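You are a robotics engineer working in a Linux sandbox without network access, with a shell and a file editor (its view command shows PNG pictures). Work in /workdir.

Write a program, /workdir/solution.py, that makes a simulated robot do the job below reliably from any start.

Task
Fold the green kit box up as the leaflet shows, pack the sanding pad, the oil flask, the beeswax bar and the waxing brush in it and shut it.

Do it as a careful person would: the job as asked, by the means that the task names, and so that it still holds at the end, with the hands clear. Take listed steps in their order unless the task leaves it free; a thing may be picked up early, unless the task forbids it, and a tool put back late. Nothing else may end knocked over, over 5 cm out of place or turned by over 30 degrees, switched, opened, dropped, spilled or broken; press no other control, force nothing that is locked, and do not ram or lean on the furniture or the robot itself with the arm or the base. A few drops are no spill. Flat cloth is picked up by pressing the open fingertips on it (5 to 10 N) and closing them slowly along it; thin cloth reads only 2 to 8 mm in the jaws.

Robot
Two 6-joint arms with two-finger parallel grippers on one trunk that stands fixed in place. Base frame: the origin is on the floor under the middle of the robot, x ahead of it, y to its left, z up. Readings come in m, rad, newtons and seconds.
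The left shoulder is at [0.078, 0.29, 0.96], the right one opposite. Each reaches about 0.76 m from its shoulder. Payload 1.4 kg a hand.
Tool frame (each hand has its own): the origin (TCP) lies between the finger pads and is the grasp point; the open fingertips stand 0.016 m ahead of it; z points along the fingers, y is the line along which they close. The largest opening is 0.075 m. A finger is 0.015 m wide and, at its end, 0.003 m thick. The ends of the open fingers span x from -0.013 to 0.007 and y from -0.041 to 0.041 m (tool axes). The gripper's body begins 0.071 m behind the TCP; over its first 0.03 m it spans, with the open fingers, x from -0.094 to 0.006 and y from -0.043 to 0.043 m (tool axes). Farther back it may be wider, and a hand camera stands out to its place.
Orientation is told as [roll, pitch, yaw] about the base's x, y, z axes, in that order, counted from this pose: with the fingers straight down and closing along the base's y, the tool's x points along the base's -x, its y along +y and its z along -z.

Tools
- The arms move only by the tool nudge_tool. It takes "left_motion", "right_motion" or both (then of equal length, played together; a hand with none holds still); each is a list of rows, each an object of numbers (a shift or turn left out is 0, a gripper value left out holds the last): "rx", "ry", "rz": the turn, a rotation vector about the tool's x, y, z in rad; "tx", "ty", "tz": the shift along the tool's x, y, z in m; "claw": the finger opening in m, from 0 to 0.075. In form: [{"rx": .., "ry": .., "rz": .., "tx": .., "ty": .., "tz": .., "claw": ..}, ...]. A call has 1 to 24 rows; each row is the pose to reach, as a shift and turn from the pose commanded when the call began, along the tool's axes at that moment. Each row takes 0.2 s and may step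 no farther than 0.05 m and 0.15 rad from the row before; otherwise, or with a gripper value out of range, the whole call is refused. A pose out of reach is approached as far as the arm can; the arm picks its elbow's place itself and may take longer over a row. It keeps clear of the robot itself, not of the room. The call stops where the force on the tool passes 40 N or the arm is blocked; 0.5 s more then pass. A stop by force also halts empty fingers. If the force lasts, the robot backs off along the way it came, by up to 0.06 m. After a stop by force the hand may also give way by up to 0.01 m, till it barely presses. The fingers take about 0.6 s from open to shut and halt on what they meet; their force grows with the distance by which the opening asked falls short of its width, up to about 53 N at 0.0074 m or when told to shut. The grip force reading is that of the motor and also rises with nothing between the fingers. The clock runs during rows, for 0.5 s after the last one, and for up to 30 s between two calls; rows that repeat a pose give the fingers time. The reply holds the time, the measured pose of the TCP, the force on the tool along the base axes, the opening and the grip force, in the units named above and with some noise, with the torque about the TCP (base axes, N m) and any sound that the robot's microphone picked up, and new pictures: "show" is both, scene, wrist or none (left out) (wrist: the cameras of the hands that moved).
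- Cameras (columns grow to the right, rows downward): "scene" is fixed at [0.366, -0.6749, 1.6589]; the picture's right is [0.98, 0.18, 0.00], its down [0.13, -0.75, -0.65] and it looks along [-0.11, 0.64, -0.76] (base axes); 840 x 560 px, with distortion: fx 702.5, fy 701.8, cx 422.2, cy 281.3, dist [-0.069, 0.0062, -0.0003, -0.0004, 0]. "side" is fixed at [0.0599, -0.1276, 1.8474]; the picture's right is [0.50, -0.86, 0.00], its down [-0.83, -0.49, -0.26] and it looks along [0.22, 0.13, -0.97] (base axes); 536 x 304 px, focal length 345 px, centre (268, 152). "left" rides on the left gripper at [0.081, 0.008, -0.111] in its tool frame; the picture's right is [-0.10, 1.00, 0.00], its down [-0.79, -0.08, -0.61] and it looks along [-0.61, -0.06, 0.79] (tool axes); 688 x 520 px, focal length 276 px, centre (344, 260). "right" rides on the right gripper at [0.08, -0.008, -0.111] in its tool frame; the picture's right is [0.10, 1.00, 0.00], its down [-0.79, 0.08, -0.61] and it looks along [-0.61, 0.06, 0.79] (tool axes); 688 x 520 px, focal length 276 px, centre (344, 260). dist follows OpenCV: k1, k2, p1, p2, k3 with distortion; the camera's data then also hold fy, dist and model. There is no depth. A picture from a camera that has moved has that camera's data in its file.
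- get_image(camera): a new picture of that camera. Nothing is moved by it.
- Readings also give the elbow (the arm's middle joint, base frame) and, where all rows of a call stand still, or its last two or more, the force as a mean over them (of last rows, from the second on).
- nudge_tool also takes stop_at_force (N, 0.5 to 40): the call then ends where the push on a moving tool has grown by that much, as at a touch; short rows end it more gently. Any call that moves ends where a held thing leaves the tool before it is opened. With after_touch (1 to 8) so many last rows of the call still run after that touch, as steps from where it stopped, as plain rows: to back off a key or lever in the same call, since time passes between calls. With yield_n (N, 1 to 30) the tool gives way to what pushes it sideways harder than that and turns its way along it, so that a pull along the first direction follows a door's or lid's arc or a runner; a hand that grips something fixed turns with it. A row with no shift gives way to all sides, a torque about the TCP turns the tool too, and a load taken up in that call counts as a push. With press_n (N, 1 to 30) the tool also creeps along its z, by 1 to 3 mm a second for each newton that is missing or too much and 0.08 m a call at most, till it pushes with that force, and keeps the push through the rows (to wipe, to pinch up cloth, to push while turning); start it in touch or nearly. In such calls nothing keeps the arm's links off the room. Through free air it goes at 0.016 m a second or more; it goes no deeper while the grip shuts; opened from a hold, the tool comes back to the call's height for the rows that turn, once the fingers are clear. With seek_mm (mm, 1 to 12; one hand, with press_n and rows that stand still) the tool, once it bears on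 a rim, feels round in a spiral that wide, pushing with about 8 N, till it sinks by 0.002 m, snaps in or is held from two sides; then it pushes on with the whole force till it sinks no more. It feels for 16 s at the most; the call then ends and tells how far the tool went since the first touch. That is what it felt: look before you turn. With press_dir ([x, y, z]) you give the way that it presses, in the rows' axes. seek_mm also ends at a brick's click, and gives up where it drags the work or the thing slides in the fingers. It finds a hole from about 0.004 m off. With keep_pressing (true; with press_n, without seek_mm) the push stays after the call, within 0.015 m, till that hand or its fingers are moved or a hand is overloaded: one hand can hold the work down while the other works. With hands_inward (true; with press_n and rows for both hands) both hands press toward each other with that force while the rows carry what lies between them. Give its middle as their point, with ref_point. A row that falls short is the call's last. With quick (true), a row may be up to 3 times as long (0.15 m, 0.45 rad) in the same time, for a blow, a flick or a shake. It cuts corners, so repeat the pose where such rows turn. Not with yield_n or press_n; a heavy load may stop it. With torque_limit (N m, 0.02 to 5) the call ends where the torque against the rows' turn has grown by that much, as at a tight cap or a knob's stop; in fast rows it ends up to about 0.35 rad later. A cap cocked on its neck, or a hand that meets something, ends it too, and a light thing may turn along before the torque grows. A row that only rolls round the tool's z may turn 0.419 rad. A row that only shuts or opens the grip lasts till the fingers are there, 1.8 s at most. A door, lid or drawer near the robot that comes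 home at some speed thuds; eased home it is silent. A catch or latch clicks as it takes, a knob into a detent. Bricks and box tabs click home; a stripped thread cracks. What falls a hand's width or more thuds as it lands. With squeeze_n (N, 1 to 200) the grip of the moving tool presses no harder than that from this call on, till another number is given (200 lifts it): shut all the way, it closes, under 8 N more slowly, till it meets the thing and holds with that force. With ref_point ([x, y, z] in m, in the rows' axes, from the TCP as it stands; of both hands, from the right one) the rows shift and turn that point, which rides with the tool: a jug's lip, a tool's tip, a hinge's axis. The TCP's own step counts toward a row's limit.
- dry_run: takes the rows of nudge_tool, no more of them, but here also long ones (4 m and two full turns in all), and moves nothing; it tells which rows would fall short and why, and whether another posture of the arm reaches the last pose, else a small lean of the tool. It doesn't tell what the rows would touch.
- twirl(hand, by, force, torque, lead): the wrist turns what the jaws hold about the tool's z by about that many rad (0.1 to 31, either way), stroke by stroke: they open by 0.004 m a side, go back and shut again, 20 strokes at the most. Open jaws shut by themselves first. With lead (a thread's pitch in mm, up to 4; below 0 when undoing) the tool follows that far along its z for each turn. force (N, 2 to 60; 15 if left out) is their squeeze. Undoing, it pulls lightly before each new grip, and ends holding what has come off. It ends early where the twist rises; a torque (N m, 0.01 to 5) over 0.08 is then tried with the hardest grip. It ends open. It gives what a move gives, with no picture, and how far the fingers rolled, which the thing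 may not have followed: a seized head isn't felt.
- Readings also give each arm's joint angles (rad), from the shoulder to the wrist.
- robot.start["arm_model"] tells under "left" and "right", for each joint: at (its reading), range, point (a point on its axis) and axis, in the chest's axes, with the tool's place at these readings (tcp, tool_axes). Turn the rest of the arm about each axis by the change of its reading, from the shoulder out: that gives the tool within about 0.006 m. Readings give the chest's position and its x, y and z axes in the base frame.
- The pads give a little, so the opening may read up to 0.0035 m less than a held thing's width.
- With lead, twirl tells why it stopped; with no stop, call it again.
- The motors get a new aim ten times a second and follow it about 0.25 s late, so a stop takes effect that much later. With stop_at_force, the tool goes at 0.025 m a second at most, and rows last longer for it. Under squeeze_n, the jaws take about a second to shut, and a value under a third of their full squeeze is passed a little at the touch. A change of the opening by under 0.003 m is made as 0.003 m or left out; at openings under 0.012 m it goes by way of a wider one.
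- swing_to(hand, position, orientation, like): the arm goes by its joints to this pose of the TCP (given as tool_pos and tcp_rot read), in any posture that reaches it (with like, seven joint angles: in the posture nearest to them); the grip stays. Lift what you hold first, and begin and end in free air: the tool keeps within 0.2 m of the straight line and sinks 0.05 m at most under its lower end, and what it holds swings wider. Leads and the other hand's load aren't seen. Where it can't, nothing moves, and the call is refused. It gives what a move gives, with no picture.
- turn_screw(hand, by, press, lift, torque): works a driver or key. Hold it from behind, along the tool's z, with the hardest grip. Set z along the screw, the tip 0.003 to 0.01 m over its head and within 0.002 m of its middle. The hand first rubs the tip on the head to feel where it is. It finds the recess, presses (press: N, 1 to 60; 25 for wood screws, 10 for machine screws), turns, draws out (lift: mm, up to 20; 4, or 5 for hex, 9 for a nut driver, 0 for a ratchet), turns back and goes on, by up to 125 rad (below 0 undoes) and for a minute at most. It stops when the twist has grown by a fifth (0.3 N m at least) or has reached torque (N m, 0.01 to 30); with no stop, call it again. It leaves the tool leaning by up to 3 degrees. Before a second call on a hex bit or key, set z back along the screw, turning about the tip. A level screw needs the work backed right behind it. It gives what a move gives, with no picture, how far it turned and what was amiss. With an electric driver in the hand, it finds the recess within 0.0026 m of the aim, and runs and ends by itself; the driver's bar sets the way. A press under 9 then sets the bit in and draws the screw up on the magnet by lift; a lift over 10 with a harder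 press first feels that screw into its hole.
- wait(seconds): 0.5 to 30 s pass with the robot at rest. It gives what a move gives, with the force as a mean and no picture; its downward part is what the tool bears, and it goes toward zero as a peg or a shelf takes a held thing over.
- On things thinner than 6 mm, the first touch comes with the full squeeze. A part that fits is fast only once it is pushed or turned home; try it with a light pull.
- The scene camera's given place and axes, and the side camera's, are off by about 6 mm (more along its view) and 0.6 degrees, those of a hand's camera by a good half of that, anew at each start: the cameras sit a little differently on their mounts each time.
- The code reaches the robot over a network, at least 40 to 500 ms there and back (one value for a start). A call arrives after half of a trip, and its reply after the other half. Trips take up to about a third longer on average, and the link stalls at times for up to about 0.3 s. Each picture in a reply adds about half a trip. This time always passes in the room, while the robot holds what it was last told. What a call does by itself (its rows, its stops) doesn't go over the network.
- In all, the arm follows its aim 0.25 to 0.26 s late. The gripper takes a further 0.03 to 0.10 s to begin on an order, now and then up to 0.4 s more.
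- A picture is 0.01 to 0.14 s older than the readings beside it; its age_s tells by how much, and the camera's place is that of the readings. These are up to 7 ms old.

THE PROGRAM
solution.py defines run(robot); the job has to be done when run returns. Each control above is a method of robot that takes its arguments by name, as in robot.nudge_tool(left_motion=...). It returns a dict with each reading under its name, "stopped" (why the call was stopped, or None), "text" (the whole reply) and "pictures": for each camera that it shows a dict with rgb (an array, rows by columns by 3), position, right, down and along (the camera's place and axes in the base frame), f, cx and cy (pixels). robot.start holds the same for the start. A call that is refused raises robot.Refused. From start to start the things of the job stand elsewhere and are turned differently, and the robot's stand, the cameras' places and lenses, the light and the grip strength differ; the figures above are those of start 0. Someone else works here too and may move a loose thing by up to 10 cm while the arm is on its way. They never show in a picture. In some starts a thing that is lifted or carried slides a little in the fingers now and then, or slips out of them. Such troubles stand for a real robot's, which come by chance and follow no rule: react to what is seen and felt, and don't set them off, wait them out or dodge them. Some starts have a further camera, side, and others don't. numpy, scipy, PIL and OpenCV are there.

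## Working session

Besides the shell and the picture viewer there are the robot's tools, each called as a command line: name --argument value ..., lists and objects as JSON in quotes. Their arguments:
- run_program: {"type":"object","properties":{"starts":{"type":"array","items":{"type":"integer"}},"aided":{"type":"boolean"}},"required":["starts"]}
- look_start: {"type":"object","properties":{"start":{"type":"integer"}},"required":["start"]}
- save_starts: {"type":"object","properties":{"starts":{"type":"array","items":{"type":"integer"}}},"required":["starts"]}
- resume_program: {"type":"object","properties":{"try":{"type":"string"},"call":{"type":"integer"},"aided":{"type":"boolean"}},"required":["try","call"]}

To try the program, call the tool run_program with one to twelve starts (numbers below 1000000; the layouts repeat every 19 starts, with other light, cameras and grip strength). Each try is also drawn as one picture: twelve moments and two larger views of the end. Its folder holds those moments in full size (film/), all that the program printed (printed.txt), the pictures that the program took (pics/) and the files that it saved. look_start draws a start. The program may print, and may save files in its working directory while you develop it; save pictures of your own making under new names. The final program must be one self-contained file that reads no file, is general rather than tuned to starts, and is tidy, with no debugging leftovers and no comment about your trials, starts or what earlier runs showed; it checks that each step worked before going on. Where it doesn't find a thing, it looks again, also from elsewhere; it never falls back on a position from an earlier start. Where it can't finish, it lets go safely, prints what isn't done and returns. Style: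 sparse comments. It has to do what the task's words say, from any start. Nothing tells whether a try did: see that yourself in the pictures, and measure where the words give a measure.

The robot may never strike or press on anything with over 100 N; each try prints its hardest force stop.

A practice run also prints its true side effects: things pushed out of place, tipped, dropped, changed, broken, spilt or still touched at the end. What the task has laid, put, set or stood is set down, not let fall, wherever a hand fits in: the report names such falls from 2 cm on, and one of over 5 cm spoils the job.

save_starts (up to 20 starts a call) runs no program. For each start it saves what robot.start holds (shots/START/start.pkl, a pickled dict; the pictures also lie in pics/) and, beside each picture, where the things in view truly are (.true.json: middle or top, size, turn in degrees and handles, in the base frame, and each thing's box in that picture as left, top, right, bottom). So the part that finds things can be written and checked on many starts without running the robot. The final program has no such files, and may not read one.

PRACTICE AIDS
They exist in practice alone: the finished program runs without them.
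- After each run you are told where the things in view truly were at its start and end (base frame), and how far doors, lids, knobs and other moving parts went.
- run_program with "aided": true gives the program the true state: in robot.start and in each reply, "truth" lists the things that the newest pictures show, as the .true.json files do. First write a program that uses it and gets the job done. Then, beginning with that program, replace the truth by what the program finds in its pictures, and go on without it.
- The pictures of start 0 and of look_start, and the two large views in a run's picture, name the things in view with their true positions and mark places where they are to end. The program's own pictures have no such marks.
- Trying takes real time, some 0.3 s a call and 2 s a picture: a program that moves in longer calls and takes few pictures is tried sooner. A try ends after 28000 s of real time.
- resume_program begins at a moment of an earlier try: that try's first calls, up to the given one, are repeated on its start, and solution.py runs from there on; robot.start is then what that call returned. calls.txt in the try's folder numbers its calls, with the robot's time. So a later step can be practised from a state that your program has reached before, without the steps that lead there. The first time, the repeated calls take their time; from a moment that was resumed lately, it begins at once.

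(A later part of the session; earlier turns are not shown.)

run_program --starts '[0]' --aided true

```text
start 0: the program ran to its end; ended at 34 s after 24 calls; force stops 0; side effects: none; picture: runs/002_start0/film.png
truly, at the start (base frame, m): green kit box middle [0.372, 0.185, 0.741], turned 178.0 degrees; sanding pad middle [0.345, -0.188, 0.749], turned 46.0 degrees; green kit box inside top [0.372, 0.183, 0.743], turned 178.0 degrees; oil flask middle [0.447, -0.19, 0.749], turned -93.0 degrees; beeswax bar middle [0.565, -0.154, 0.749], turned -83.0 degrees; waxing brush middle [0.233, -0.119, 0.749], turned 127.0 degrees; green kit box right side middle [0.254, 0.189, 0.741], turned to -0.0 degrees (shut 90.0, open 0.0); green kit box right back ear middle [0.251, 0.089, 0.741], turned to 0.0 degrees (shut 90.0, open 0.0); green kit box back wall middle [0.369, 0.084, 0.741], turned to -0.0 degrees (shut 90.0, open 0.0); green kit box right front ear middle [0.258, 0.289, 0.741], turned to -0.0 degrees (shut 90.0, open 0.0); green kit box front wall middle [0.376, 0.286, 0.741], turned to -0.0 degrees (shut 90.0, open 0.0); green kit box right lid wing middle [0.258, -0.011, 0.741], turned to 0.0 degrees (shut 90.0, open 0.0); green kit box lid middle [0.366, -0.011, 0.741], turned to 0.0 degrees (shut 90.0, open 0.0); green kit box wall top middle [0.377, 0.316, 0.741], turned to -0.0 degrees (shut 90.0, open 0.0); green kit box left side middle [0.49, 0.181, 0.741], turned to -0.0 degrees (shut 90.0, open 0.0); green kit box left back ear middle [0.487, 0.081, 0.741], turned to 0.0 degrees (shut 90.0, open 0.0)
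truly, at the end (base frame, m): green kit box middle [0.372, 0.185, 0.741], turned 178.0 degrees; sanding pad middle [0.345, -0.188, 0.749], turned 46.0 degrees; green kit box inside top [0.372, 0.183, 0.743], turned 178.0 degrees; oil flask middle [0.447, -0.19, 0.749], turned -93.0 degrees; beeswax bar middle [0.565, -0.154, 0.749], turned -83.0 degrees; waxing brush middle [0.233, -0.119, 0.749], turned 127.0 degrees; green kit box lid middle [0.366, -0.011, 0.741], turned to 0.0 degrees (shut 90.0, open 0.0); green kit box lid flap middle [0.362, -0.102, 0.741], turned to 0.0 degrees (shut 90.0, open 0.0); green kit box left lid wing middle [0.472, -0.018, 0.741], turned to 0.0 degrees (shut 90.0, open 0.0); green kit box right lid wing middle [0.258, -0.011, 0.741], turned to 0.0 degrees (shut 90.0, open 0.0); green kit box back wall middle [0.369, 0.084, 0.741], turned to -0.0 degrees (shut 90.0, open 0.0); green kit box left back ear middle [0.487, 0.081, 0.741], turned to 0.0 degrees (shut 90.0, open 0.0); green kit box right back ear middle [0.251, 0.089, 0.741], turned to 0.0 degrees (shut 90.0, open 0.0); green kit box left side middle [0.49, 0.181, 0.741], turned to -0.0 degrees (shut 90.0, open 0.0); green kit box right side middle [0.254, 0.189, 0.741], turned to -0.0 degrees (shut 90.0, open 0.0); leaflet middle [0.637, 0.117, 0.873], turned -90.0 degrees
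truly, parts that move: green kit box right side turns from 90 (shut) to 0 (open) degrees: -0 at the start, -0 to -0 on the way, -0 at the end; green kit box right back ear turns from 90 (shut) to 0 (open) degrees: 0 at the start, 0 to 0 on the way, 0 at the end; green kit box back wall turns from 90 (shut) to 0 (open) degrees: -0 at the start, -0 to -0 on the way, -0 at the end; green kit box right front ear turns from 90 (shut) to 0 (open) degrees: -0 at the start, -0 to -0 on the way, -0 at the end; green kit box front wall turns from 90 (shut) to 0 (open) degrees: -0 at the start, -0 to -0 on the way, -0 at the end; green kit box right lid wing turns from 90 (shut) to 0 (open) degrees: 0 at the start, 0 to 0 on the way, 0 at the end; green kit box lid turns from 90 (shut) to 0 (open) degrees: 0 at the start, 0 to 0 on the way, 0 at the end; green kit box wall top turns from 90 (shut) to 0 (open) degrees: -0 at the start, -0 to -0 on the way, -0 at the end
ht_tcp_rot: [-0.01, -0.007, -0.004]
right_wrist_force: [-0.2, 0.0, -0.2]
right_mean force: [0.26, 0.3, -0.46]
right_torque: [0.01, -0.01, 0.0]
right_width: 0.0749
right_grip_force: 0.1
right_joint angles: [-0.649, 0.414, 0.0, 1.429, 1.285, 1.574, -0.646]
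right_elbow: [0.1611, -0.376, 1.2019]
left joints allow a turn about the tool's z of: [2.269, -1.92]
chest position: [0.0001, -0.0, 0.9598]
chest axes: [[1.0, 0.0, 0.0], [0.0, 1.0, 0.0], [0.0, 0.0, 1.0]]
dict_keys(['stopped', 'text', 'time', 'left_tool_pos', 'left_tcp_rot', 'left_wrist_force', 'left_mean force', 'left_torque', 'left_width', 'left_grip_force', 'left_joint angles', 'left_elbow', 'right_tool_pos', 'right_tcp_rot', 'right_wrist_force', 'right_mean force', 'right_torque', 'right_width', 'right_grip_force', 'right_joint angles', 'right_elbow', "left joints allow a turn about the tool's z of", 'chest position', 'chest axes', 'truth', 'pictures'])
left [0.4, 0.1, 0.9] err [0.3 1.4 1.9] [-0.5 -0.3  0.1] [-4.9, 3.7, -1.5] None 4.8
left [0.4, 0.1, 0.8] err [ 3.9 -1.2  7.1] [-0.6 -0.6  0.1] [1.1, -0.1, 1.7] None 6.5
left [0.3, 0.1, 0.8] err [ 0.5  2.1 -3.1] [ 0.1  0.9 -0. ] [5.0, -1.5, -2.3] None 8.3
left [0.45, 0.1, 0.8] err [-1.4  0.1  4.4] [-0.4 -0.4  0.2] [-7.9, 3.4, 0.4] None 10.6
left [0.45, 0.1, 0.81] err [-0.7  0.   1.2] [-0.3 -0.1  0.2] [-5.6, 1.1, -0.1] None 11.8
left [0.45, 0.1, 0.82] err [-2.3  0.5 -3. ] [-0.   0.5  0.2] [-3.8, 0.9, -1.3] None 12.9
left [0.45, 0.1, 0.83] err [-3.   0.8 -7.6] [0.2 0.9 0.2] [-2.2, 0.7, -2.0] None 14.2
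left [0.45, 0.11, 0.83] err [-1.4 -0.8 -5.8] [0.1 0.8 0.1] [5.7, -3.5, -0.6] None 15.3
left [0.45, 0.12, 0.83] err [-2.6 -0.8 -6.1] [0.2 1.  0.1] [6.3, -3.5, -0.7] None 16.5
left [0.44, 0.12, 0.83] err [-2.   1.6 -5.8] [ 0.2  1.  -0. ] [6.3, -2.7, 0.3] None 17.7
left [0.43, 0.12, 0.83] err [-0.2  3.6 -5.4] [0.2 1.  0.1] [5.9, -2.4, -0.4] None 18.9
left [0.38, 0.0, 0.85] err [-0.1  2.3  2.6] [-0.6  0.  -0.1] [-4.8, 3.9, -1.1] None 20.9
right [0.36, -0.3, 0.95] err [-1.9 -1.2 -0.3] [ 0.1 -0.2  0.1] [-3.2, -0.7, -2.9] None 23.6
right [0.38, -0.15, 0.9] err [-1.7 -2.6 -0.9] [-0.4  0.1 -0.5] [-6.1, 0.4, -0.1] None 27.6
left [0.38, -0.08, 0.95] err [ -0.9  39.9 -43.5] [-0.8 -0.1 -0.1] [-7.1, 8.0, -2.1] None 28.9
left [0.38, -0.08, 0.95] err [ -2.2  40.9 -51.6] [  0.2   0.7 -15.2] [4.6, -5.2, 1.4] None 32.4
left [0.38, -0.08, 0.95] err [ -1.3  41.6 -51.3] [  0.1   0.7 -15.1] [5.0, -4.8, 1.7] None 34.1
dict_keys(['stopped', 'text', 'taken', 'truth', 'pictures']) taken
```

```bash
cd /workdir; ls -R runs/002_start0 | head -60; head -c 2500 runs/002_start0/printed.txt; cat runs/002_start0/calls.txt | head -8
```

```text
runs/002_start0:
calls.txt
film
film.png
pics
printed.txt
solution.py

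runs/002_start0/film:
00_0s.png
01_2s.png
02_2s.png
03_8s.png
04_14s.png
05_14s.png
06_21s.png
07_21s.png
08_28s.png
09_34s.png
10_34s.png
11_34s.png

runs/002_start0/pics:
000_left.json
000_left.png
000_right.json
000_right.png
000_scene.json
000_scene.png
000_side.json
000_side.png
003_left.json
003_left.png
003_scene.json
003_scene.png
020_right.json
020_right.png
020_scene.json
020_scene.png
022_right.json
022_right.png
023_left.json
023_left.png
025_right.json
025_right.png
028_right.json
028_right.png
['Refused', 'start']
{'stopped': None, 'text': 'every row is in reach', 'every row is in reach': '', 'truth': [{'name': 'green kit box', 'centre': [0.372, 0.185, 0.741], 'size': [0.183, 0.148, 0.003], 'yaw': 178.0, 'tilt': 0, 'foot_top_z': [0.74, 0.743]}, {'name': 'sanding pad', 'centre': [0.345, -0.188, 0.749], 'size': [0.066, 0.04, 0.018], 'yaw': 46.0, 'tilt': 0, 'foot_top_z': [0.74, 0.758]}, {'name': 'green kit box inside', 'top': [0.372, 0.183, 0.743], 'size': [0.156, 0.111], 'yaw': 178.0}, {'name': 'oil flask', 'centre': [0.447, -0.19, 0.749], 'size': [0.071, 0.036, 0.019], 'yaw': -93.0, 'tilt': 0, 'foot_top_z': [0.74, 0.759]}, {'name': 'beeswax bar', 'centre': [0.565, -0.154, 0.749], 'size': [0.06, 0.034, 0.018], 'yaw': -83.0, 'tilt': 0, 'foot_top_z': [0.74, 0.758]}, {'name': 'waxing brush', 'centre': [0.233, -0.119, 0.749], 'size': [0.068, 0.028, 0.019], 'yaw': 127.0, 'tilt': 0, 'foot_top_z': [0.74, 0.759]}, {'name': 'green kit box right side', 'centre': [0.254, 0.189, 0.741], 'moves': 'turns', 'axis': [0.03, 1.0, 0.0], 'pivot': [0.281, 0.188, 0.741], 'now': -0.0, 'shut_open': [90.0, 0.0]}, {'name': 'green kit box right back ear', 'centre': [0.251, 0.089, 0.741], 'handles': [[0.254, 0.066, 0.741]], 'moves': 'turns', 'axis': [-1.0, 0.03, 0.0], 'pivot': [0.251, 0.119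, 0.741], 'now': 0.0, 'shut_open': [90.0, 0.0]}, {'name': 'green kit box back wall', 'centre': [0.369, 0.084, 0.741], 'moves': 'turns', 'axis': [-1.0, 0.03, 0.0], 'pivot': [0.37, 0.111, 0.741], 'now': -0.0, 'shut_open': [90.0, 0.0]}, {'name': 'green kit box right front ear', 'centre': [0.258, 0.289, 0.741], 'handles': [[0.263, 0.312, 0.741]], 'moves': 'turns', 'axis': [1.0, -0.03, 0.0], 'pivot': [0.256, 0.26, 0.741], 'now': -0.0, 'shut_open': [90.0, 0.0]}, {'name': 'green kit box front wall', 'centre': [0.376, 0.286, 0.741], 'moves': 'turns', 'axis': [1.0, -0.03, 0.0], 'pivot': [0.375, 0.259, 0.741], 'now': -0.0, 'shut_open': [90.0, 0.0]}, {'name': 'green kit box right lid wing', 'centre': [0.258, -0.011, 0.741], 'handles': [[0.241, -0.023, 0.741]], 'moves': 'turns', 'axis': [0.03, 1.0, 0.0], 'pivot': [0.279, -0.008, 0.741], 'now': 0.0, 'shut_open': [90.0, 0.0]}, {'name': 'green kit box lid', 'centre': [0.366, -0.011, 0.741], 'moves': 'turns', 'axis': [-1.0, 0.03, 0.0], 'pivot': [0.368, 0.058, 0.741], 'now': 0.0, 'shut_open': [90.0, 0.0]}, {'name': 'green kit box wall top', 'centre': [0.377, 0.316, 0.741], 'moves': 'turns', 'axis': [1.0, -0.03, 0.0], 'pivot': [0.377, 0.312, 0.741], 'now': 1 0.1 s dry_run
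2 0.2 s dry_run
3 2.4 s nudge_tool
4 4.8 s nudge_tool
5 6.5 s nudge_tool
6 8.3 s nudge_tool
7 10.6 s nudge_tool
8 11.8 s nudge_tool
```

View /workdir/runs/002_start0/film.png

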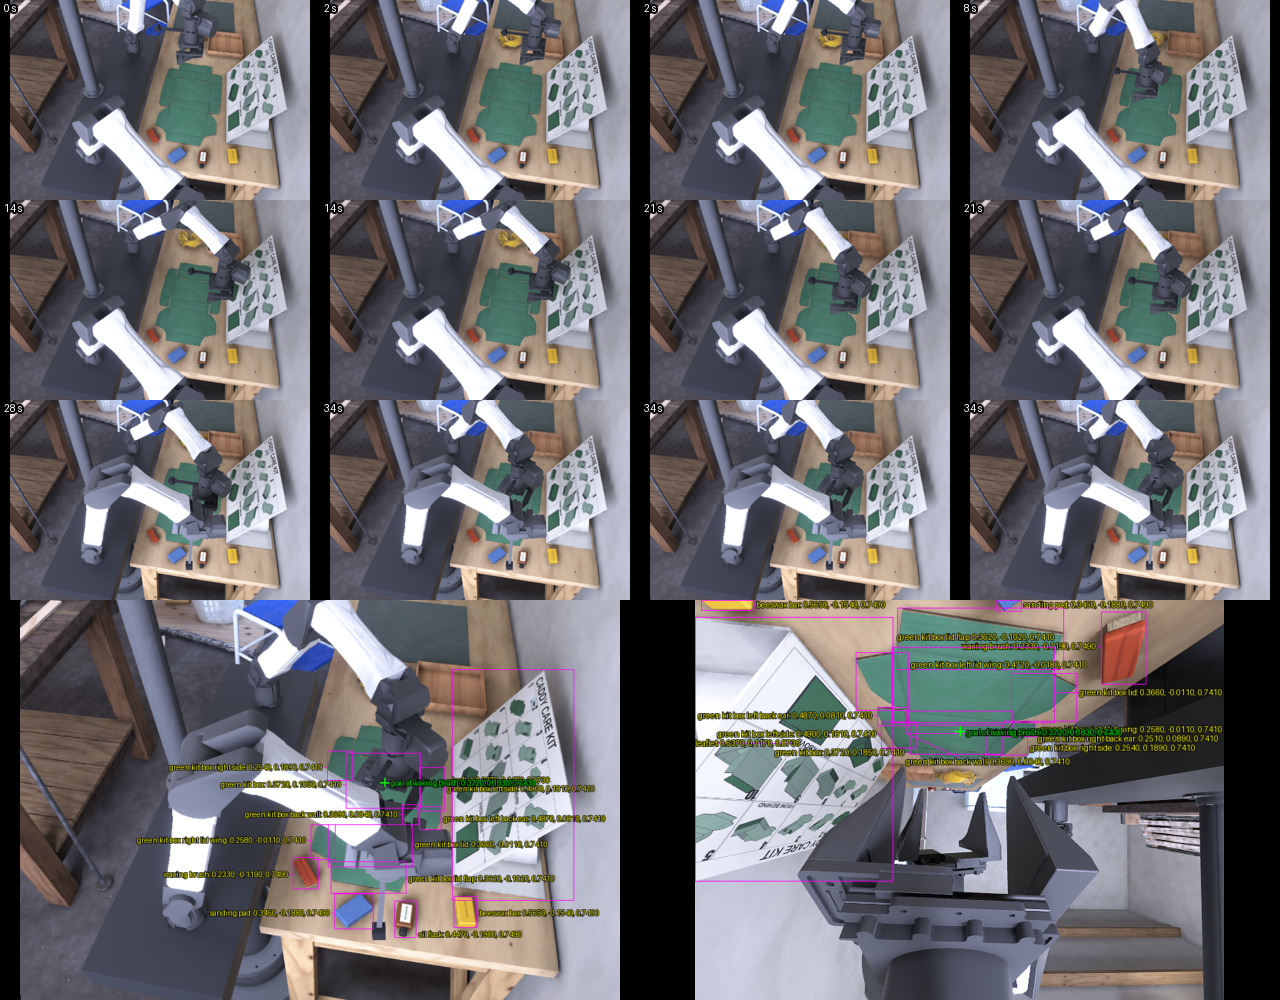

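```bash
cd /workdir; python3 -c "
import cv2,numpy as np
p='runs/002_start0/pics/'
a=[cv2.resize(cv2.imread(p+f)[230:430,240:440],None,fx=3,fy=3,interpolation=cv2.INTER_CUBIC) for f in ('020_right.png','028_right.png')]
b=cv2.resize(cv2.imread(p+'023_left.png')[150:450,190:490],None,fx=2,fy=2,interpolation=cv2.INTER_CUBIC)
s=cv2.resize(cv2.imread('shots/5/pics/000_scene.png')[0:260,300:560],(600,600),interpolation=cv2.INTER_CUBIC)
s2=cv2.resize(cv2.imread('shots/9/pics/000_scene.png')[90:390,490:790],(600,600),interpolation=cv2.INTER_CUBIC)
s3=cv2.resize(cv2.imread('shots/6/pics/000_scene.png')[50:330,400:680],(600,600),interpolation=cv2.INTER_CUBIC)
im=np.vstack([np.hstack(a+[b]),np.hstack([s,s2,s3])])
im=(255*(im/255.)**0.6).astype('u1')
cv2.imwrite('tmp/a.png',im)
"; grep -v truth runs/002_start0/printed.txt | head -30
```

```text
['Refused', 'start']
left hand would fall short: row 1, 2 (row 1: joint 4 at its end (1 is at the shoulder); short by 0.082 m and 0.0 rad; no clear posture reaches the last pose from here)
left [0.4, 0.25, 0.9] err [-3.9 -1.4  1.6] [0.1 0.3 0.1] [-4.9, 0.2, -0.2] None 2.4
time: 2.4
left_tool_pos: [0.3961, 0.2486, 0.9016]
left_tcp_rot: [0.002, 0.005, 0.002]
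left_wrist_force: [-4.9, 0.2, -0.2]
left_mean force: [-5.99, 0.31, -1.1]
left_torque: [0.04, 0.01, 0.03]
left_width: 0.0749
left_grip_force: 0.0
left_joint angles: [0.134, 0.464, 0.0, 1.564, 1.119, 1.573, 0.136]
left_elbow: [0.1973, 0.2811, 1.1958]
right_tool_pos: [0.3193, -0.5309, 0.9526]
right_tcp_rot: [-0.01, -0.007, -0.004]
right_wrist_force: [-0.2, 0.0, -0.2]
right_mean force: [0.26, 0.3, -0.46]
right_torque: [0.01, -0.01, 0.0]
right_width: 0.0749
right_grip_force: 0.1
right_joint angles: [-0.649, 0.414, 0.0, 1.429, 1.285, 1.574, -0.646]
right_elbow: [0.1611, -0.376, 1.2019]
left joints allow a turn about the tool's z of: [2.269, -1.92]
chest position: [0.0001, -0.0, 0.9598]
chest axes: [[1.0, 0.0, 0.0], [0.0, 1.0, 0.0], [0.0, 0.0, 1.0]]
left [0.4, 0.1, 0.9] err [0.3 1.4 1.9] [-0.5 -0.3  0.1] [-4.9, 3.7, -1.5] None 4.8
left [0.4, 0.1, 0.8] err [ 3.9 -1.2  7.1] [-0.6 -0.6  0.1] [1.1, -0.1, 1.7] None 6.5
left [0.3, 0.1, 0.8] err [ 0.5  2.1 -3.1] [ 0.1  0.9 -0. ] [5.0, -1.5, -2.3] None 8.3
left [0.45, 0.1, 0.8] err [-1.4  0.1  4.4] [-0.4 -0.4  0.2] [-7.9, 3.4, 0.4] None 10.6
left [0.45, 0.1, 0.81] err [-0.7  0.   1.2] [-0.3 -0.1  0.2] [-5.6, 1.1, -0.1] None 11.8
```

View /workdir/tmp/a.png

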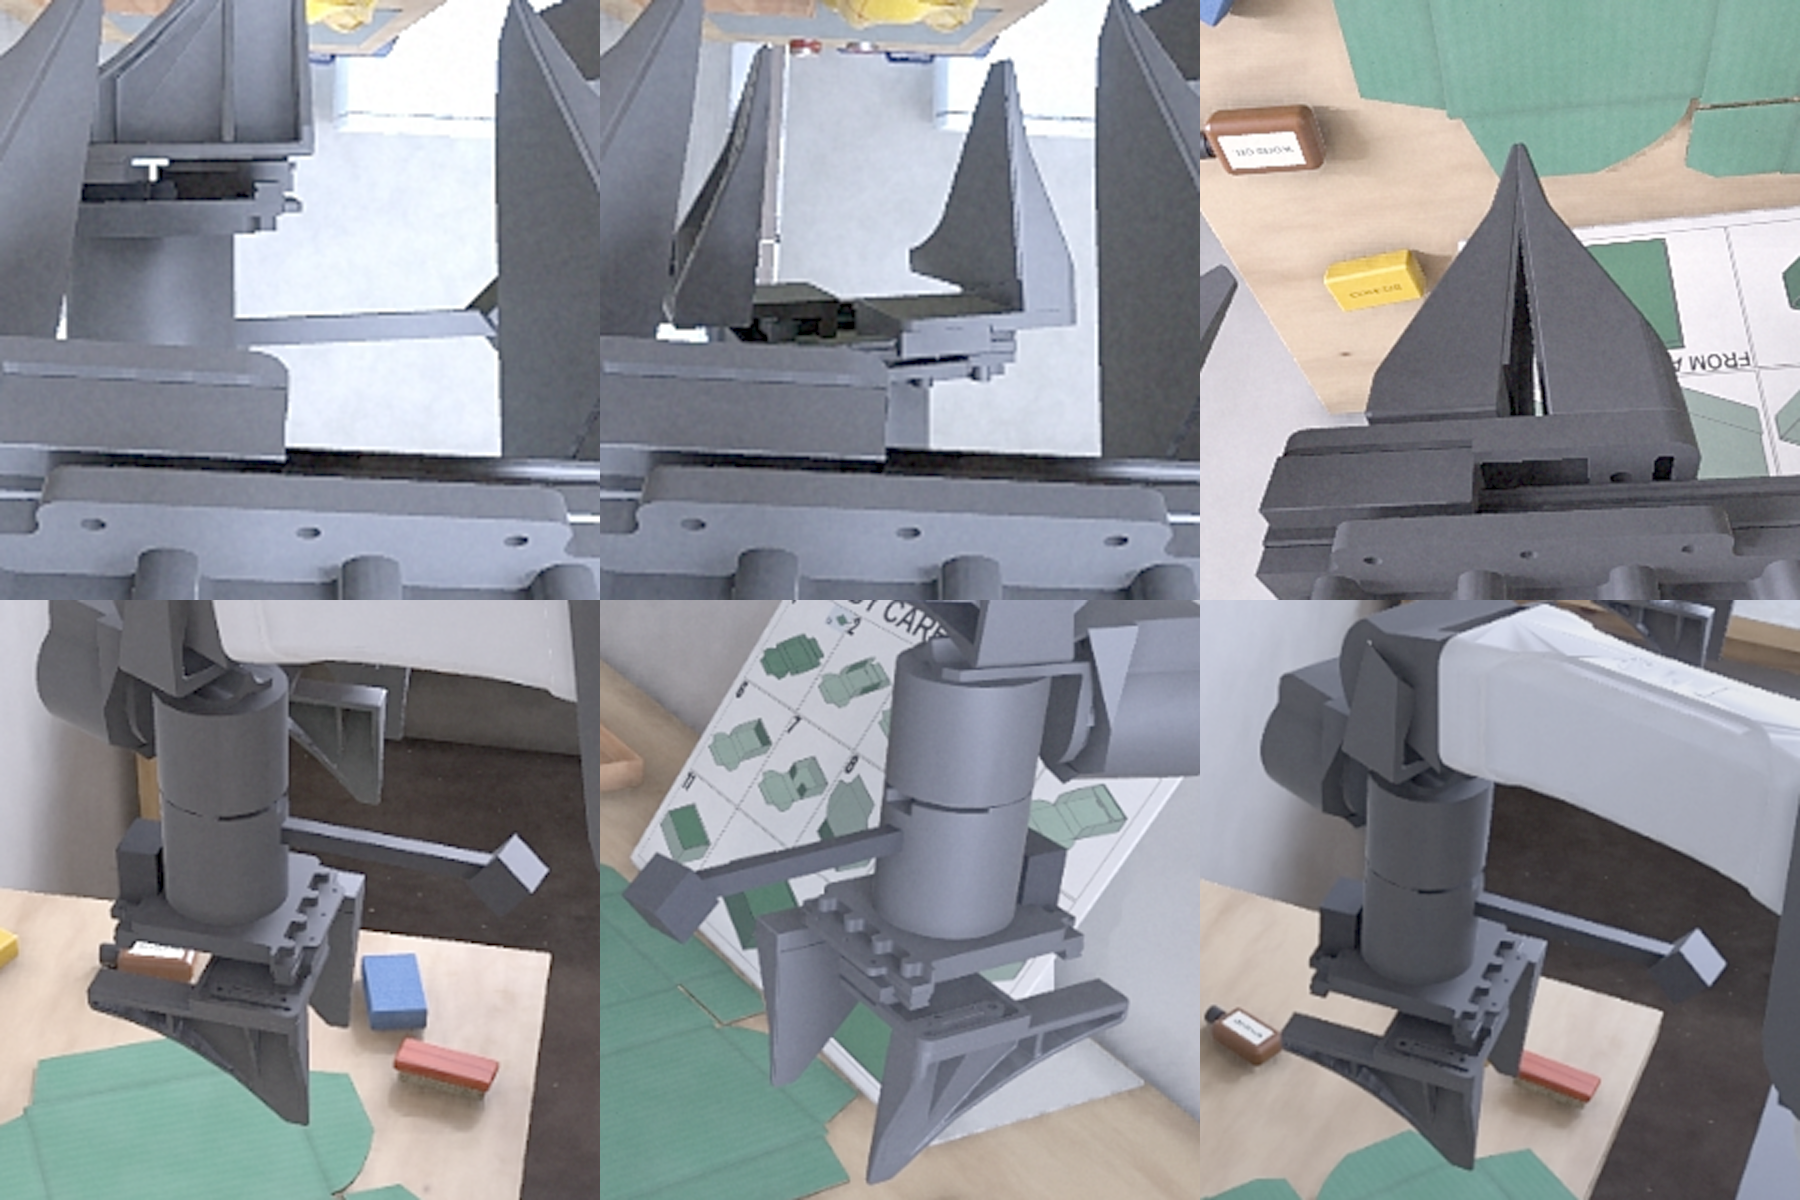

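```bash
cd /workdir; mkdir -p src; cat > src/kin.py <<'EOF'
import numpy as np
import cv2
from scipy.spatial.transform import Rotation as Rot

HANDS = ('left', 'right')
EX, EY, EZ = np.eye(3)
DOWN = np.diag([-1.0, 1.0, -1.0])
rad, deg = np.radians, np.degrees


def unit(v):
    v = np.asarray(v, float)
    return v / np.linalg.norm(v)


def expm(w):
    return cv2.Rodrigues(np.asarray(w, float))[0]


def logm(R):
    return Rot.from_matrix(R).as_rotvec()


def frame(R=np.eye(3), p=(0, 0, 0)):
    T = np.eye(4)
    T[:3, :3], T[:3, 3] = R, p
    return T


def inv(T):
    return frame(T[:3, :3].T, -T[:3, :3].T @ T[:3, 3])


def apply(T, pts):
    return np.asarray(pts, float) @ T[:3, :3].T + T[:3, 3]


def wrap(a):
    return (a + np.pi) % (2 * np.pi) - np.pi


# ---------------------------------------------------------------- arm kinematics
# joints: base yaw, shoulder, elbow, wrist pitch, wrist yaw, roll
UPPER, FORE, FORE_BEND, WRIST = 0.264, 0.25224, 0.24017, 0.074
TOOL_OFFSET = np.array([0.044, 0.0, 0.1667])
Q_LOW = np.array([-2.55, -1.53, 0.27, -1.535, -1.535, -2.059])
Q_HIGH = np.array([2.55, 2.05, 3.05, 1.535, 1.535, 2.059])
BASES = {'left': np.array([0.06, 0.3, 0.96]), 'right': np.array([0.06, -0.3, 0.96])}


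def chain(hand, q):
    """The tool's pose, and a point and the axis of each joint."""
    R = expm(EZ * q[0])
    side = R[:, 1]
    pts = [BASES[hand], BASES[hand] + 0.02 * R[:, 0]]
    pts.append(pts[1] + UPPER * (R @ [np.sin(q[1]), 0, np.cos(q[1])]))
    a = q[1] + q[2] - FORE_BEND
    pts.append(pts[2] + FORE * (R @ [np.sin(a), 0, np.cos(a)]))
    R = R @ expm(EY * (q[1] + q[2] + q[3]))
    pts += 2 * [pts[3] + WRIST * R[:, 2]]
    axes = [EZ, side, side, side, R[:, 0]]
    R = R @ expm(EX * q[4]) @ expm(EZ * q[5])
    axes.append(R[:, 2])
    return frame(R, pts[4] + R @ TOOL_OFFSET), np.array(pts), np.array(axes)


def fk(hand, q):
    return chain(hand, q)[0]


def ik(hand, T):
    """Joint angles of a tool pose, and the length by which the arm falls short (below 0: to spare)."""
    R = T[:3, :3]
    w = T[:3, 3] - R @ TOOL_OFFSET - BASES[hand]
    yaw = np.arctan2(w[1], w[0])
    L = expm(-EZ * yaw) @ R
    pitch = np.arctan2(L[0, 2], L[2, 2]) % (2 * np.pi)
    swing = -np.arcsin(np.clip(L[1, 2], -1, 1))
    roll = np.arctan2(L[1, 0], L[1, 1])
    r = np.hypot(w[0], w[1]) - 0.02 - WRIST * np.sin(pitch)
    h = w[2] - WRIST * np.cos(pitch)
    d = np.hypot(r, h)
    bend = np.arccos(np.clip((d * d - UPPER ** 2 - FORE ** 2) / (2 * UPPER * FORE), -1, 1))
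    shoulder = np.arctan2(r, h) - np.arctan2(FORE * np.sin(bend), UPPER + FORE * np.cos(bend))
    elbow = bend + FORE_BEND
    return np.array([yaw, shoulder, elbow, pitch - shoulder - elbow, swing, roll]), d - UPPER - FORE


def jacobian(hand, q):
    T, pts, axes = chain(hand, q)
    return np.vstack([np.cross(axes, T[:3, 3] - pts).T, axes.T])


def read_pose(reply, hand):
    return frame(Rot.from_euler('xyz', reply[hand + '_tcp_rot']).as_matrix() @ DOWN, reply[hand + '_tool_pos'])
EOF
cat > tmp/t.py <<'EOF'
import sys,pickle; sys.path.insert(0,'src')
from kin import *
np.set_printoptions(precision=4,suppress=True,linewidth=150)
for s in (0,1,4,7,8,14):
    d=pickle.load(open(f'shots/{s}/start.pkl','rb'))
    for h in HANDS:
        m=d['arm_model'][h]
        T=frame(np.array(m['tool_axes']).T,np.array(m['tcp'])+[0,0,.96])
        q,sh=ik(h,T)
        T2=read_pose(d,h)
        C=frame(np.c_[d['pictures'][h]['right'],d['pictures'][h]['down'],d['pictures'][h]['along']],d['pictures'][h]['position'])
        M=inv(T2)@C
        print(h,q,np.delete(m['at'],2),(fk(h,q)-T)[:3,3], (T2-T)[:3,3]); print('     ',M[:3,3],logm(M[:3,:3]),d['pictures'][h]['f'],d['pictures'][h]['rgb'].shape, list(d['pictures'][h].keys())[7:])
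EOF
python3 tmp/t.py
```

```text
left [-0.4951  0.1934  1.6084  1.3344  0.0055 -0.4959] [0.4951 0.1932 1.6101 1.3329 1.5654 0.496 ] [0. 0. 0.] [-0.0001 -0.0001  0.    ]
      [ 0.0807  0.0085 -0.1113] [-0.4974 -0.5488  1.5987] 276.5 (520, 688, 3) ['age_s', 'rgb']
right [-0.6497  0.4142  1.4287  1.2869  0.0032 -0.6464] [-0.6496  0.4145  1.43    1.2854  1.5741 -0.6461] [ 0. -0. -0.] [-0.0001 -0.0001  0.    ]
      [ 0.0806 -0.0072 -0.1109] [-0.5349 -0.4848  1.4134] 276.5 (520, 688, 3) ['age_s', 'rgb']
left [-0.8405  0.4366  1.397   1.2996 -0.0066 -0.8357] [0.8406 0.4367 1.3982 1.2982 1.5773 0.8357] [-0.  0. -0.] [-0.0001  0.0001  0.    ]
      [ 0.0807  0.0074 -0.1113] [-0.4971 -0.5494  1.6019] 276.5 (520, 688, 3) ['age_s', 'rgb']
right [ 0.1892  0.1013  1.6881  1.3518 -0.0047  0.1866] [0.1892 0.1014 1.6895 1.3504 1.5661 0.1867] [0. 0. 0.] [0.     0.0001 0.    ]
      [ 0.0808 -0.0085 -0.1113] [-0.5332 -0.4849  1.4154] 276.5 (520, 688, 3) ['age_s', 'rgb']
left [-0.5416  0.2705  1.4505  1.4126  0.0103 -0.5361] [0.5417 0.2705 1.4523 1.4109 1.5605 0.5362] [ 0. -0. -0.] [ 0.0001  0.0001 -0.0002]
      [ 0.081   0.0077 -0.1117] [-0.4952 -0.548   1.6007] 276.5 (520, 688, 3) ['age_s', 'rgb']
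right [-0.5682  0.0973  1.624   1.415   0.0068 -0.5682] [-0.5683  0.0974  1.6254  1.4134  1.5776 -0.5683] [-0.  0.  0.] [ 0.0001 -0.0001 -0.0001]
      [ 0.0811 -0.0084 -0.1111] [-0.5343 -0.4841  1.4143] 276.5 (520, 688, 3) ['age_s', 'rgb']
left [-0.3768  0.3704  1.4909  1.2718  0.0066 -0.3746] [0.3768 0.3705 1.4923 1.2703 1.5642 0.3745] [ 0.  0. -0.] [ 0.      0.     -0.0001]
      [ 0.0804  0.0086 -0.1115] [-0.4944 -0.5483  1.6017] 276.5 (520, 688, 3) ['age_s', 'rgb']
right [-0.6709  0.4112  1.4369  1.2847  0.0127 -0.6664] [-0.6709  0.4112  1.4382  1.2833  1.5835 -0.6665] [ 0. -0.  0.] [0.0003 0.0001 0.    ]
      [ 0.0806 -0.0075 -0.1112] [-0.5327 -0.4844  1.4151] 276.5 (520, 688, 3) ['age_s', 'rgb']
left [-0.5206  0.2459  1.4151  1.4982  0.0062 -0.5143] [0.5206 0.2456 1.4169 1.4966 1.5647 0.5143] [-0.  0. -0.] [-0.0001  0.      0.    ]
      [ 0.0809  0.0083 -0.1114] [-0.4982 -0.5487  1.6008] 276.5 (520, 688, 3) ['age_s', 'rgb']
right [-0.5305  0.091   1.5937  1.4494  0.0087 -0.5252] [-0.5306  0.0908  1.5954  1.4479  1.5795 -0.5253] [ 0. -0. -0.] [ 0.     -0.0001 -0.0001]
      [ 0.0809 -0.0073 -0.1113] [-0.534  -0.4853  1.4155] 276.5 (520, 688, 3) ['age_s', 'rgb']
left [-0.8188  0.3909  1.4606  1.2809 -0.0061 -0.8153] [0.8187 0.3908 1.4621 1.2795 1.5769 0.8152] [-0.  0. -0.] [ 0.      0.     -0.0001]
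      [ 0.0797  0.008  -0.1117] [-0.4945 -0.5485  1.6005] 276.5 (520, 688, 3) ['age_s', 'rgb']
right [-0.771   0.0702  1.7087  1.3604  0.0037 -0.7673] [-0.7711  0.0703  1.7101  1.3589  1.5745 -0.7674] [0. 0. 0.] [ 0.      0.0001 -0.0001]
      [ 0.0798 -0.0081 -0.1115] [-0.5315 -0.4844  1.4158] 276.5 (520, 688, 3) ['age_s', 'rgb']
```

```bash
cd /workdir; sed -i 's/0.264, 0.25224, 0.24017, 0.074/0.264, 0.2523, 0.2417, 0.074/' src/kin.py; python3 tmp/t.py | grep -v "^   " | head -4
cat > src/rig0.py <<'EOF'

import pickle
class Rig:
    def __init__(self, robot):
        self.robot, self.last = robot, robot.start
        self.cmd = {h: read_pose(robot.start, h) for h in HANDS}
        self.claw = {h: 0.075 for h in HANDS}
        self.log = []

    def pose(self, h):
        return read_pose(self.last, h)

    def send(self, paths, claws=None, **kw):
        n = max(len(p) for p in paths.values())
        for k in range(0, n, 24):
            args = {}
            for h, path in paths.items():
                path = (list(path) + [path[-1]] * n)[:n][k:k + 24]
                rows = []
                for T in path:
                    D = inv(self.cmd[h]) @ T
                    rows.append(dict(zip(('tx', 'ty', 'tz', 'rx', 'ry', 'rz'), map(float, np.r_[D[:3, 3], logm(D[:3, :3])]))))
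                if claws and h in claws and k == 0:
                    rows[0]['claw'] = self.claw[h] = float(claws[h])
                args[h + '_motion'] = rows
                self.cmd[h] = path[-1]
            kk = dict(kw)
            if k + 24 < n: kk.pop('show', None)
            self.last = self.robot.nudge_tool(**args, **kk)
            self.log.append(dict(cmd=dict(self.cmd), reply=self.last))
            if self.last['stopped']:
                print('STOP', self.last['stopped'])
                for h in paths: self.cmd[h] = self.pose(h)
                return False
        return True

    def line(self, A, B, step=0.03, turn=0.12):
        w = logm(A[:3, :3].T @ B[:3, :3]); d = B[:3, 3] - A[:3, 3]
        n = int(max(np.linalg.norm(d) / step, np.linalg.norm(w) / turn)) + 1
        return [frame(A[:3, :3] @ expm(w * t), A[:3, 3] + d * t) for t in np.arange(1, n + 1) / n]

    def go(self, h, T, claw=None, step=0.03, hold=1, **kw):
        return self.send({h: self.line(self.cmd[h], T, step) + [T] * hold}, None if claw is None else {h: claw}, **kw)

    def save(self):
        pickle.dump(self.log, open('log.pkl', 'wb'))

def rpy(r, p, y): return Rot.from_euler('xyz', rad([r, p, y])).as_matrix() @ DOWN
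def tool(z, x):
    z = unit(z); x = unit(np.asarray(x, float) - z * np.dot(x, z))
    return np.c_[x, np.cross(z, x), z]
EOF
cat > src/e1.py <<'EOF'

def run(robot):
    g = Rig(robot)
    rng = np.random.default_rng(1)
    b = robot.start['truth'][0]; c = np.array(b['centre'])
    print(b)
    park = {'left': frame(rpy(0,0,0), [0.28, 0.42, 0.93]), 'right': frame(rpy(0,0,0), [0.28, -0.42, 0.93])}
    g.go('left', park['left']); g.go('right', park['right'])
    for h in HANDS:
        s = 1 if h == 'left' else -1
        n = 0
        while n < 16:
            p = np.r_[c[:2] + [rng.uniform(-0.1, 0.02), rng.uniform(-0.15, 0.12)], rng.uniform(0.82, 0.93)]
            u = unit(np.r_[(p - BASES[h])[:2], 0]); v = np.cross(EZ, u)
            R = expm(-v * rng.uniform(-0.15, 0.7)) @ expm(u * rng.uniform(-0.5, 0.5)) @ tool(-EZ, -u) @ expm(EZ * rng.uniform(-1.4, 1.4))
            T = frame(R, p); q, short = ik(h, T)
            if short > -0.01 or (q < Q_LOW + .05).any() or (q > Q_HIGH - .05).any(): continue
            pts = apply(T, [[-0.1, 0.06, -0.07], [-0.1, -0.06, -0.07], [0.1, 0, -0.11]])
            if pts[:, 0].max() > c[0] + 0.14 or pts[:, 2].min() < 0.8: continue
            q0 = ik(h, g.cmd[h])[0]
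            m = int(np.abs(q - q0).sum() / 0.13) + 2
            path = [fk(h, q0 + (q - q0) * t) for t in np.arange(1, m + 1) / m]
            if min(P[2, 3] for P in path) < 0.8: continue
            path2 = []; A = g.cmd[h]
            for P in path: path2 += g.line(A, P, 0.045, 0.14); A = P
            g.send({h: path2 + [T] * 2}, {h: 0.075 if n % 2 else 0.0}, show='wrist')
            n += 1
        g.go(h, frame(g.cmd[h][:3,:3], g.cmd[h][:3,3] + [-0.03, s*0.1, 0.03])); g.go(h, park[h])
    # single joint steps
    h = 'left'
    g.go(h, frame(rpy(0,0,0), [0.36, 0.2, 0.85]))
    q = ik(h, g.cmd[h])[0]
    for step in (0.004, 0.012):
      for sg in [1]*7 + [-1]*7:
        q = q + sg * step * np.array([1, 1, -1, 1, 1, 1]); g.send({h: [fk(h, q)] * 2})
    g.log.insert(0, dict(cmd=None, reply=robot.start))
    g.save()
EOF
cat > mk.sh <<'EOF'
#!/bin/bash
cd /workdir; for f in "$@"; do cat src/$f.py; done > solution.py; python3 -m py_compile solution.py
EOF
chmod +x mk.sh; ./mk.sh kin rig0 e1
```

```text
left [-0.4951  0.1931  1.6102  1.3328  0.0055 -0.4959] [0.4951 0.1932 1.6101 1.3329 1.5654 0.496 ] [0. 0. 0.] [-0.0001 -0.0001  0.    ]
right [-0.6497  0.414   1.4306  1.2853  0.0032 -0.6464] [-0.6496  0.4145  1.43    1.2854  1.5741 -0.6461] [ 0. -0. -0.] [-0.0001 -0.0001  0.    ]
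left [-0.8405  0.4363  1.3988  1.298  -0.0066 -0.8357] [0.8406 0.4367 1.3982 1.2982 1.5773 0.8357] [-0.  0. -0.] [-0.0001  0.0001  0.    ]
right [ 0.1892  0.1011  1.6899  1.3502 -0.0047  0.1866] [0.1892 0.1014 1.6895 1.3504 1.5661 0.1867] [0. 0. 0.] [0.     0.0001 0.    ]
```

run_program --starts '[15,9]' --aided true

```text
start 15: the program ran to its end; ended at 244 s after 85 calls; force stops 0; side effects: none; picture: runs/003_start15/film.png
truly, at the start (base frame, m): green kit box middle [0.437, 0.067, 0.741], turned 166.0 degrees; sanding pad middle [0.413, -0.312, 0.749], turned 79.0 degrees; green kit box inside top [0.437, 0.066, 0.743], turned 166.0 degrees; oil flask middle [0.683, -0.333, 0.749], turned 162.0 degrees; beeswax bar middle [0.541, -0.334, 0.749], turned 72.0 degrees; waxing brush middle [0.314, -0.339, 0.749], turned -85.0 degrees; green kit box right back ear middle [0.298, -0.001, 0.741], turned to 0.0 degrees (shut 90.0, open 0.0); green kit box right lid wing middle [0.285, -0.1, 0.741], turned to 0.0 degrees (shut 90.0, open 0.0); green kit box right side middle [0.322, 0.096, 0.741], turned to 0.0 degrees (shut 90.0, open 0.0); green kit box lid flap middle [0.368, -0.211, 0.741], turned to 0.0 degrees (shut 90.0, open 0.0); green kit box back wall middle [0.413, -0.031, 0.741], turned to -0.0 degrees (shut 90.0, open 0.0); green kit box lid middle [0.39, -0.123, 0.741], turned to -0.0 degrees (shut 90.0, open 0.0); green kit box right front ear middle [0.347, 0.193, 0.741], turned to -0.0 degrees (shut 90.0, open 0.0); green kit box left lid wing middle [0.493, -0.152, 0.741], turned to 0.0 degrees (shut 90.0, open 0.0); green kit box left back ear middle [0.527, -0.058, 0.741], turned to 0.0 degrees (shut 90.0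, open 0.0); green kit box front wall middle [0.461, 0.165, 0.741], turned to -0.0 degrees (shut 90.0, open 0.0)
truly, at the end (base frame, m): green kit box middle [0.437, 0.067, 0.741], turned 166.0 degrees; sanding pad middle [0.413, -0.312, 0.749], turned 79.0 degrees; green kit box inside top [0.437, 0.066, 0.743], turned 166.0 degrees; oil flask middle [0.683, -0.333, 0.749], turned 162.0 degrees; beeswax bar middle [0.541, -0.334, 0.749], turned 72.0 degrees; waxing brush middle [0.314, -0.339, 0.749], turned -85.0 degrees; green kit box right front ear middle [0.347, 0.193, 0.741], turned to -0.0 degrees (shut 90.0, open 0.0); green kit box front wall middle [0.461, 0.165, 0.741], turned to -0.0 degrees (shut 90.0, open 0.0); green kit box wall top middle [0.469, 0.194, 0.741], turned to -0.0 degrees (shut 90.0, open 0.0); green kit box right side middle [0.322, 0.096, 0.741], turned to 0.0 degrees (shut 90.0, open 0.0); green kit box inner wall middle [0.476, 0.223, 0.741], turned to -0.0 degrees (shut 90.0, open 0.0); green kit box right back ear middle [0.298, -0.001, 0.741], turned to 0.0 degrees (shut 90.0, open 0.0); duster middle [0.427, 0.421, 0.759], its own corners [[0.402, 0.458, 0.741], [0.387, 0.369, 0.741], [0.458, 0.407, 0.741], [0.523, 0.457, 0.748]], 21% lying open; green kit box left front ear middle [0.576, 0.136, 0.741], turned to -0.0 degrees (shut 90.0, open 0.0); green kit box back wall middle [0.413, -0.031, 0.741], turned to -0.0 degrees (shut 90.0, open 0.0); green kit box left side middle [0.552, 0.039, 0.741], turned to -0.0 degrees (shut 90.0, open 0.0)
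truly, parts that move: green kit box right back ear turns from 90 (shut) to 0 (open) degrees: 0 at the start, 0 to 0 on the way, 0 at the end; green kit box right lid wing turns from 90 (shut) to 0 (open) degrees: 0 at the start, 0 to 0 on the way, 0 at the end; green kit box right side turns from 90 (shut) to 0 (open) degrees: 0 at the start, 0 to 0 on the way, 0 at the end; green kit box lid flap turns from 90 (shut) to 0 (open) degrees: 0 at the start, 0 to 0 on the way, 0 at the end; green kit box back wall turns from 90 (shut) to 0 (open) degrees: -0 at the start, -0 to -0 on the way, -0 at the end; green kit box lid turns from 90 (shut) to 0 (open) degrees: -0 at the start, -0 to -0 on the way, -0 at the end; green kit box right front ear turns from 90 (shut) to 0 (open) degrees: -0 at the start, -0 to -0 on the way, -0 at the end; green kit box left lid wing turns from 90 (shut) to 0 (open) degrees: 0 at the start, 0 to 0 on the way, 0 at the end
{'name': 'green kit box', 'centre': [0.437, 0.067, 0.741], 'size': [0.183, 0.148, 0.003], 'yaw': 166.0, 'tilt': 0, 'foot_top_z': [0.74, 0.743]}

start 9: the program ran to its end; ended at 255 s after 84 calls; force stops 0; side effects: none; picture: runs/003_start9/film.png
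truly, at the start (base frame, m): green kit box middle [0.392, 0.052, 0.741], turned -176.0 degrees; sanding pad middle [0.306, -0.353, 0.749], turned 162.0 degrees; green kit box inside top [0.392, 0.051, 0.743], turned -176.0 degrees; oil flask middle [0.409, -0.303, 0.749], turned 18.0 degrees; beeswax bar middle [0.517, -0.34, 0.749], turned 102.0 degrees; waxing brush middle [0.247, -0.269, 0.749], turned -41.0 degrees; green kit box right side middle [0.274, 0.043, 0.741], turned to -0.0 degrees (shut 90.0, open 0.0); green kit box right back ear middle [0.282, -0.057, 0.741], turned to 0.0 degrees (shut 90.0, open 0.0); green kit box right front ear middle [0.267, 0.143, 0.741], turned to -0.0 degrees (shut 90.0, open 0.0); green kit box back wall middle [0.4, -0.048, 0.741], turned to -0.0 degrees (shut 90.0, open 0.0); green kit box right lid wing middle [0.301, -0.155, 0.741], turned to 0.0 degrees (shut 90.0, open 0.0); green kit box lid flap middle [0.414, -0.234, 0.741], turned to 0.0 degrees (shut 90.0, open 0.0); green kit box front wall middle [0.384, 0.153, 0.741], turned to -0.0 degrees (shut 90.0, open 0.0); green kit box lid middle [0.407, -0.143, 0.741], turned to 0.0 degrees (shut 90.0, open 0.0); green kit box wall top middle [0.382, 0.183, 0.741], turned to -0.0 degrees (shut 90.0, open 0.0); green kit box inner wall middle [0.38, 0.212, 0.741], turned to -0.0 degrees (shut 90.0, open 0.0)
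truly, at the end (base frame, m): green kit box middle [0.392, 0.052, 0.741], turned -176.0 degrees; sanding pad middle [0.306, -0.353, 0.749], turned 162.0 degrees; green kit box inside top [0.392, 0.051, 0.743], turned -176.0 degrees; oil flask middle [0.409, -0.303, 0.749], turned 18.0 degrees; beeswax bar middle [0.517, -0.34, 0.749], turned 102.0 degrees; waxing brush middle [0.247, -0.269, 0.749], turned -41.0 degrees; green kit box inner wall middle [0.38, 0.212, 0.741], turned to -0.0 degrees (shut 90.0, open 0.0); green kit box wall top middle [0.382, 0.183, 0.741], turned to -0.0 degrees (shut 90.0, open 0.0); green kit box front wall middle [0.384, 0.153, 0.741], turned to -0.0 degrees (shut 90.0, open 0.0); green kit box right front ear middle [0.267, 0.143, 0.741], turned to -0.0 degrees (shut 90.0, open 0.0); green kit box left front ear middle [0.502, 0.161, 0.741], turned to -0.0 degrees (shut 90.0, open 0.0); green kit box right side middle [0.274, 0.043, 0.741], turned to -0.0 degrees (shut 90.0, open 0.0); green kit box left side middle [0.51, 0.061, 0.741], turned to -0.0 degrees (shut 90.0, open 0.0); duster middle [0.327, 0.421, 0.759], its own corners [[0.302, 0.458, 0.741], [0.287, 0.369, 0.741], [0.358, 0.407, 0.741], [0.423, 0.457, 0.748]], 21% lying open; green kit box back wall middle [0.4, -0.048, 0.741], turned to -0.0 degrees (shut 90.0, open 0.0); green kit box right back ear middle [0.282, -0.057, 0.741], turned to 0.0 degrees (shut 90.0, open 0.0)
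truly, parts that move: green kit box right side turns from 90 (shut) to 0 (open) degrees: -0 at the start, -0 to -0 on the way, -0 at the end; green kit box right back ear turns from 90 (shut) to 0 (open) degrees: 0 at the start, 0 to 0 on the way, 0 at the end; green kit box right front ear turns from 90 (shut) to 0 (open) degrees: -0 at the start, -0 to -0 on the way, -0 at the end; green kit box back wall turns from 90 (shut) to 0 (open) degrees: -0 at the start, -0 to -0 on the way, -0 at the end; green kit box right lid wing turns from 90 (shut) to 0 (open) degrees: 0 at the start, 0 to 0 on the way, 0 at the end; green kit box lid flap turns from 90 (shut) to 0 (open) degrees: 0 at the start, 0 to 0 on the way, 0 at the end; green kit box front wall turns from 90 (shut) to 0 (open) degrees: -0 at the start, -0 to -0 on the way, -0 at the end; green kit box lid turns from 90 (shut) to 0 (open) degrees: 0 at the start, 0 to 0 on the way, 0 at the end
{'name': 'green kit box', 'centre': [0.392, 0.052, 0.741], 'size': [0.183, 0.148, 0.003], 'yaw': -176.0, 'tilt': 0, 'foot_top_z': [0.74, 0.743]}
```

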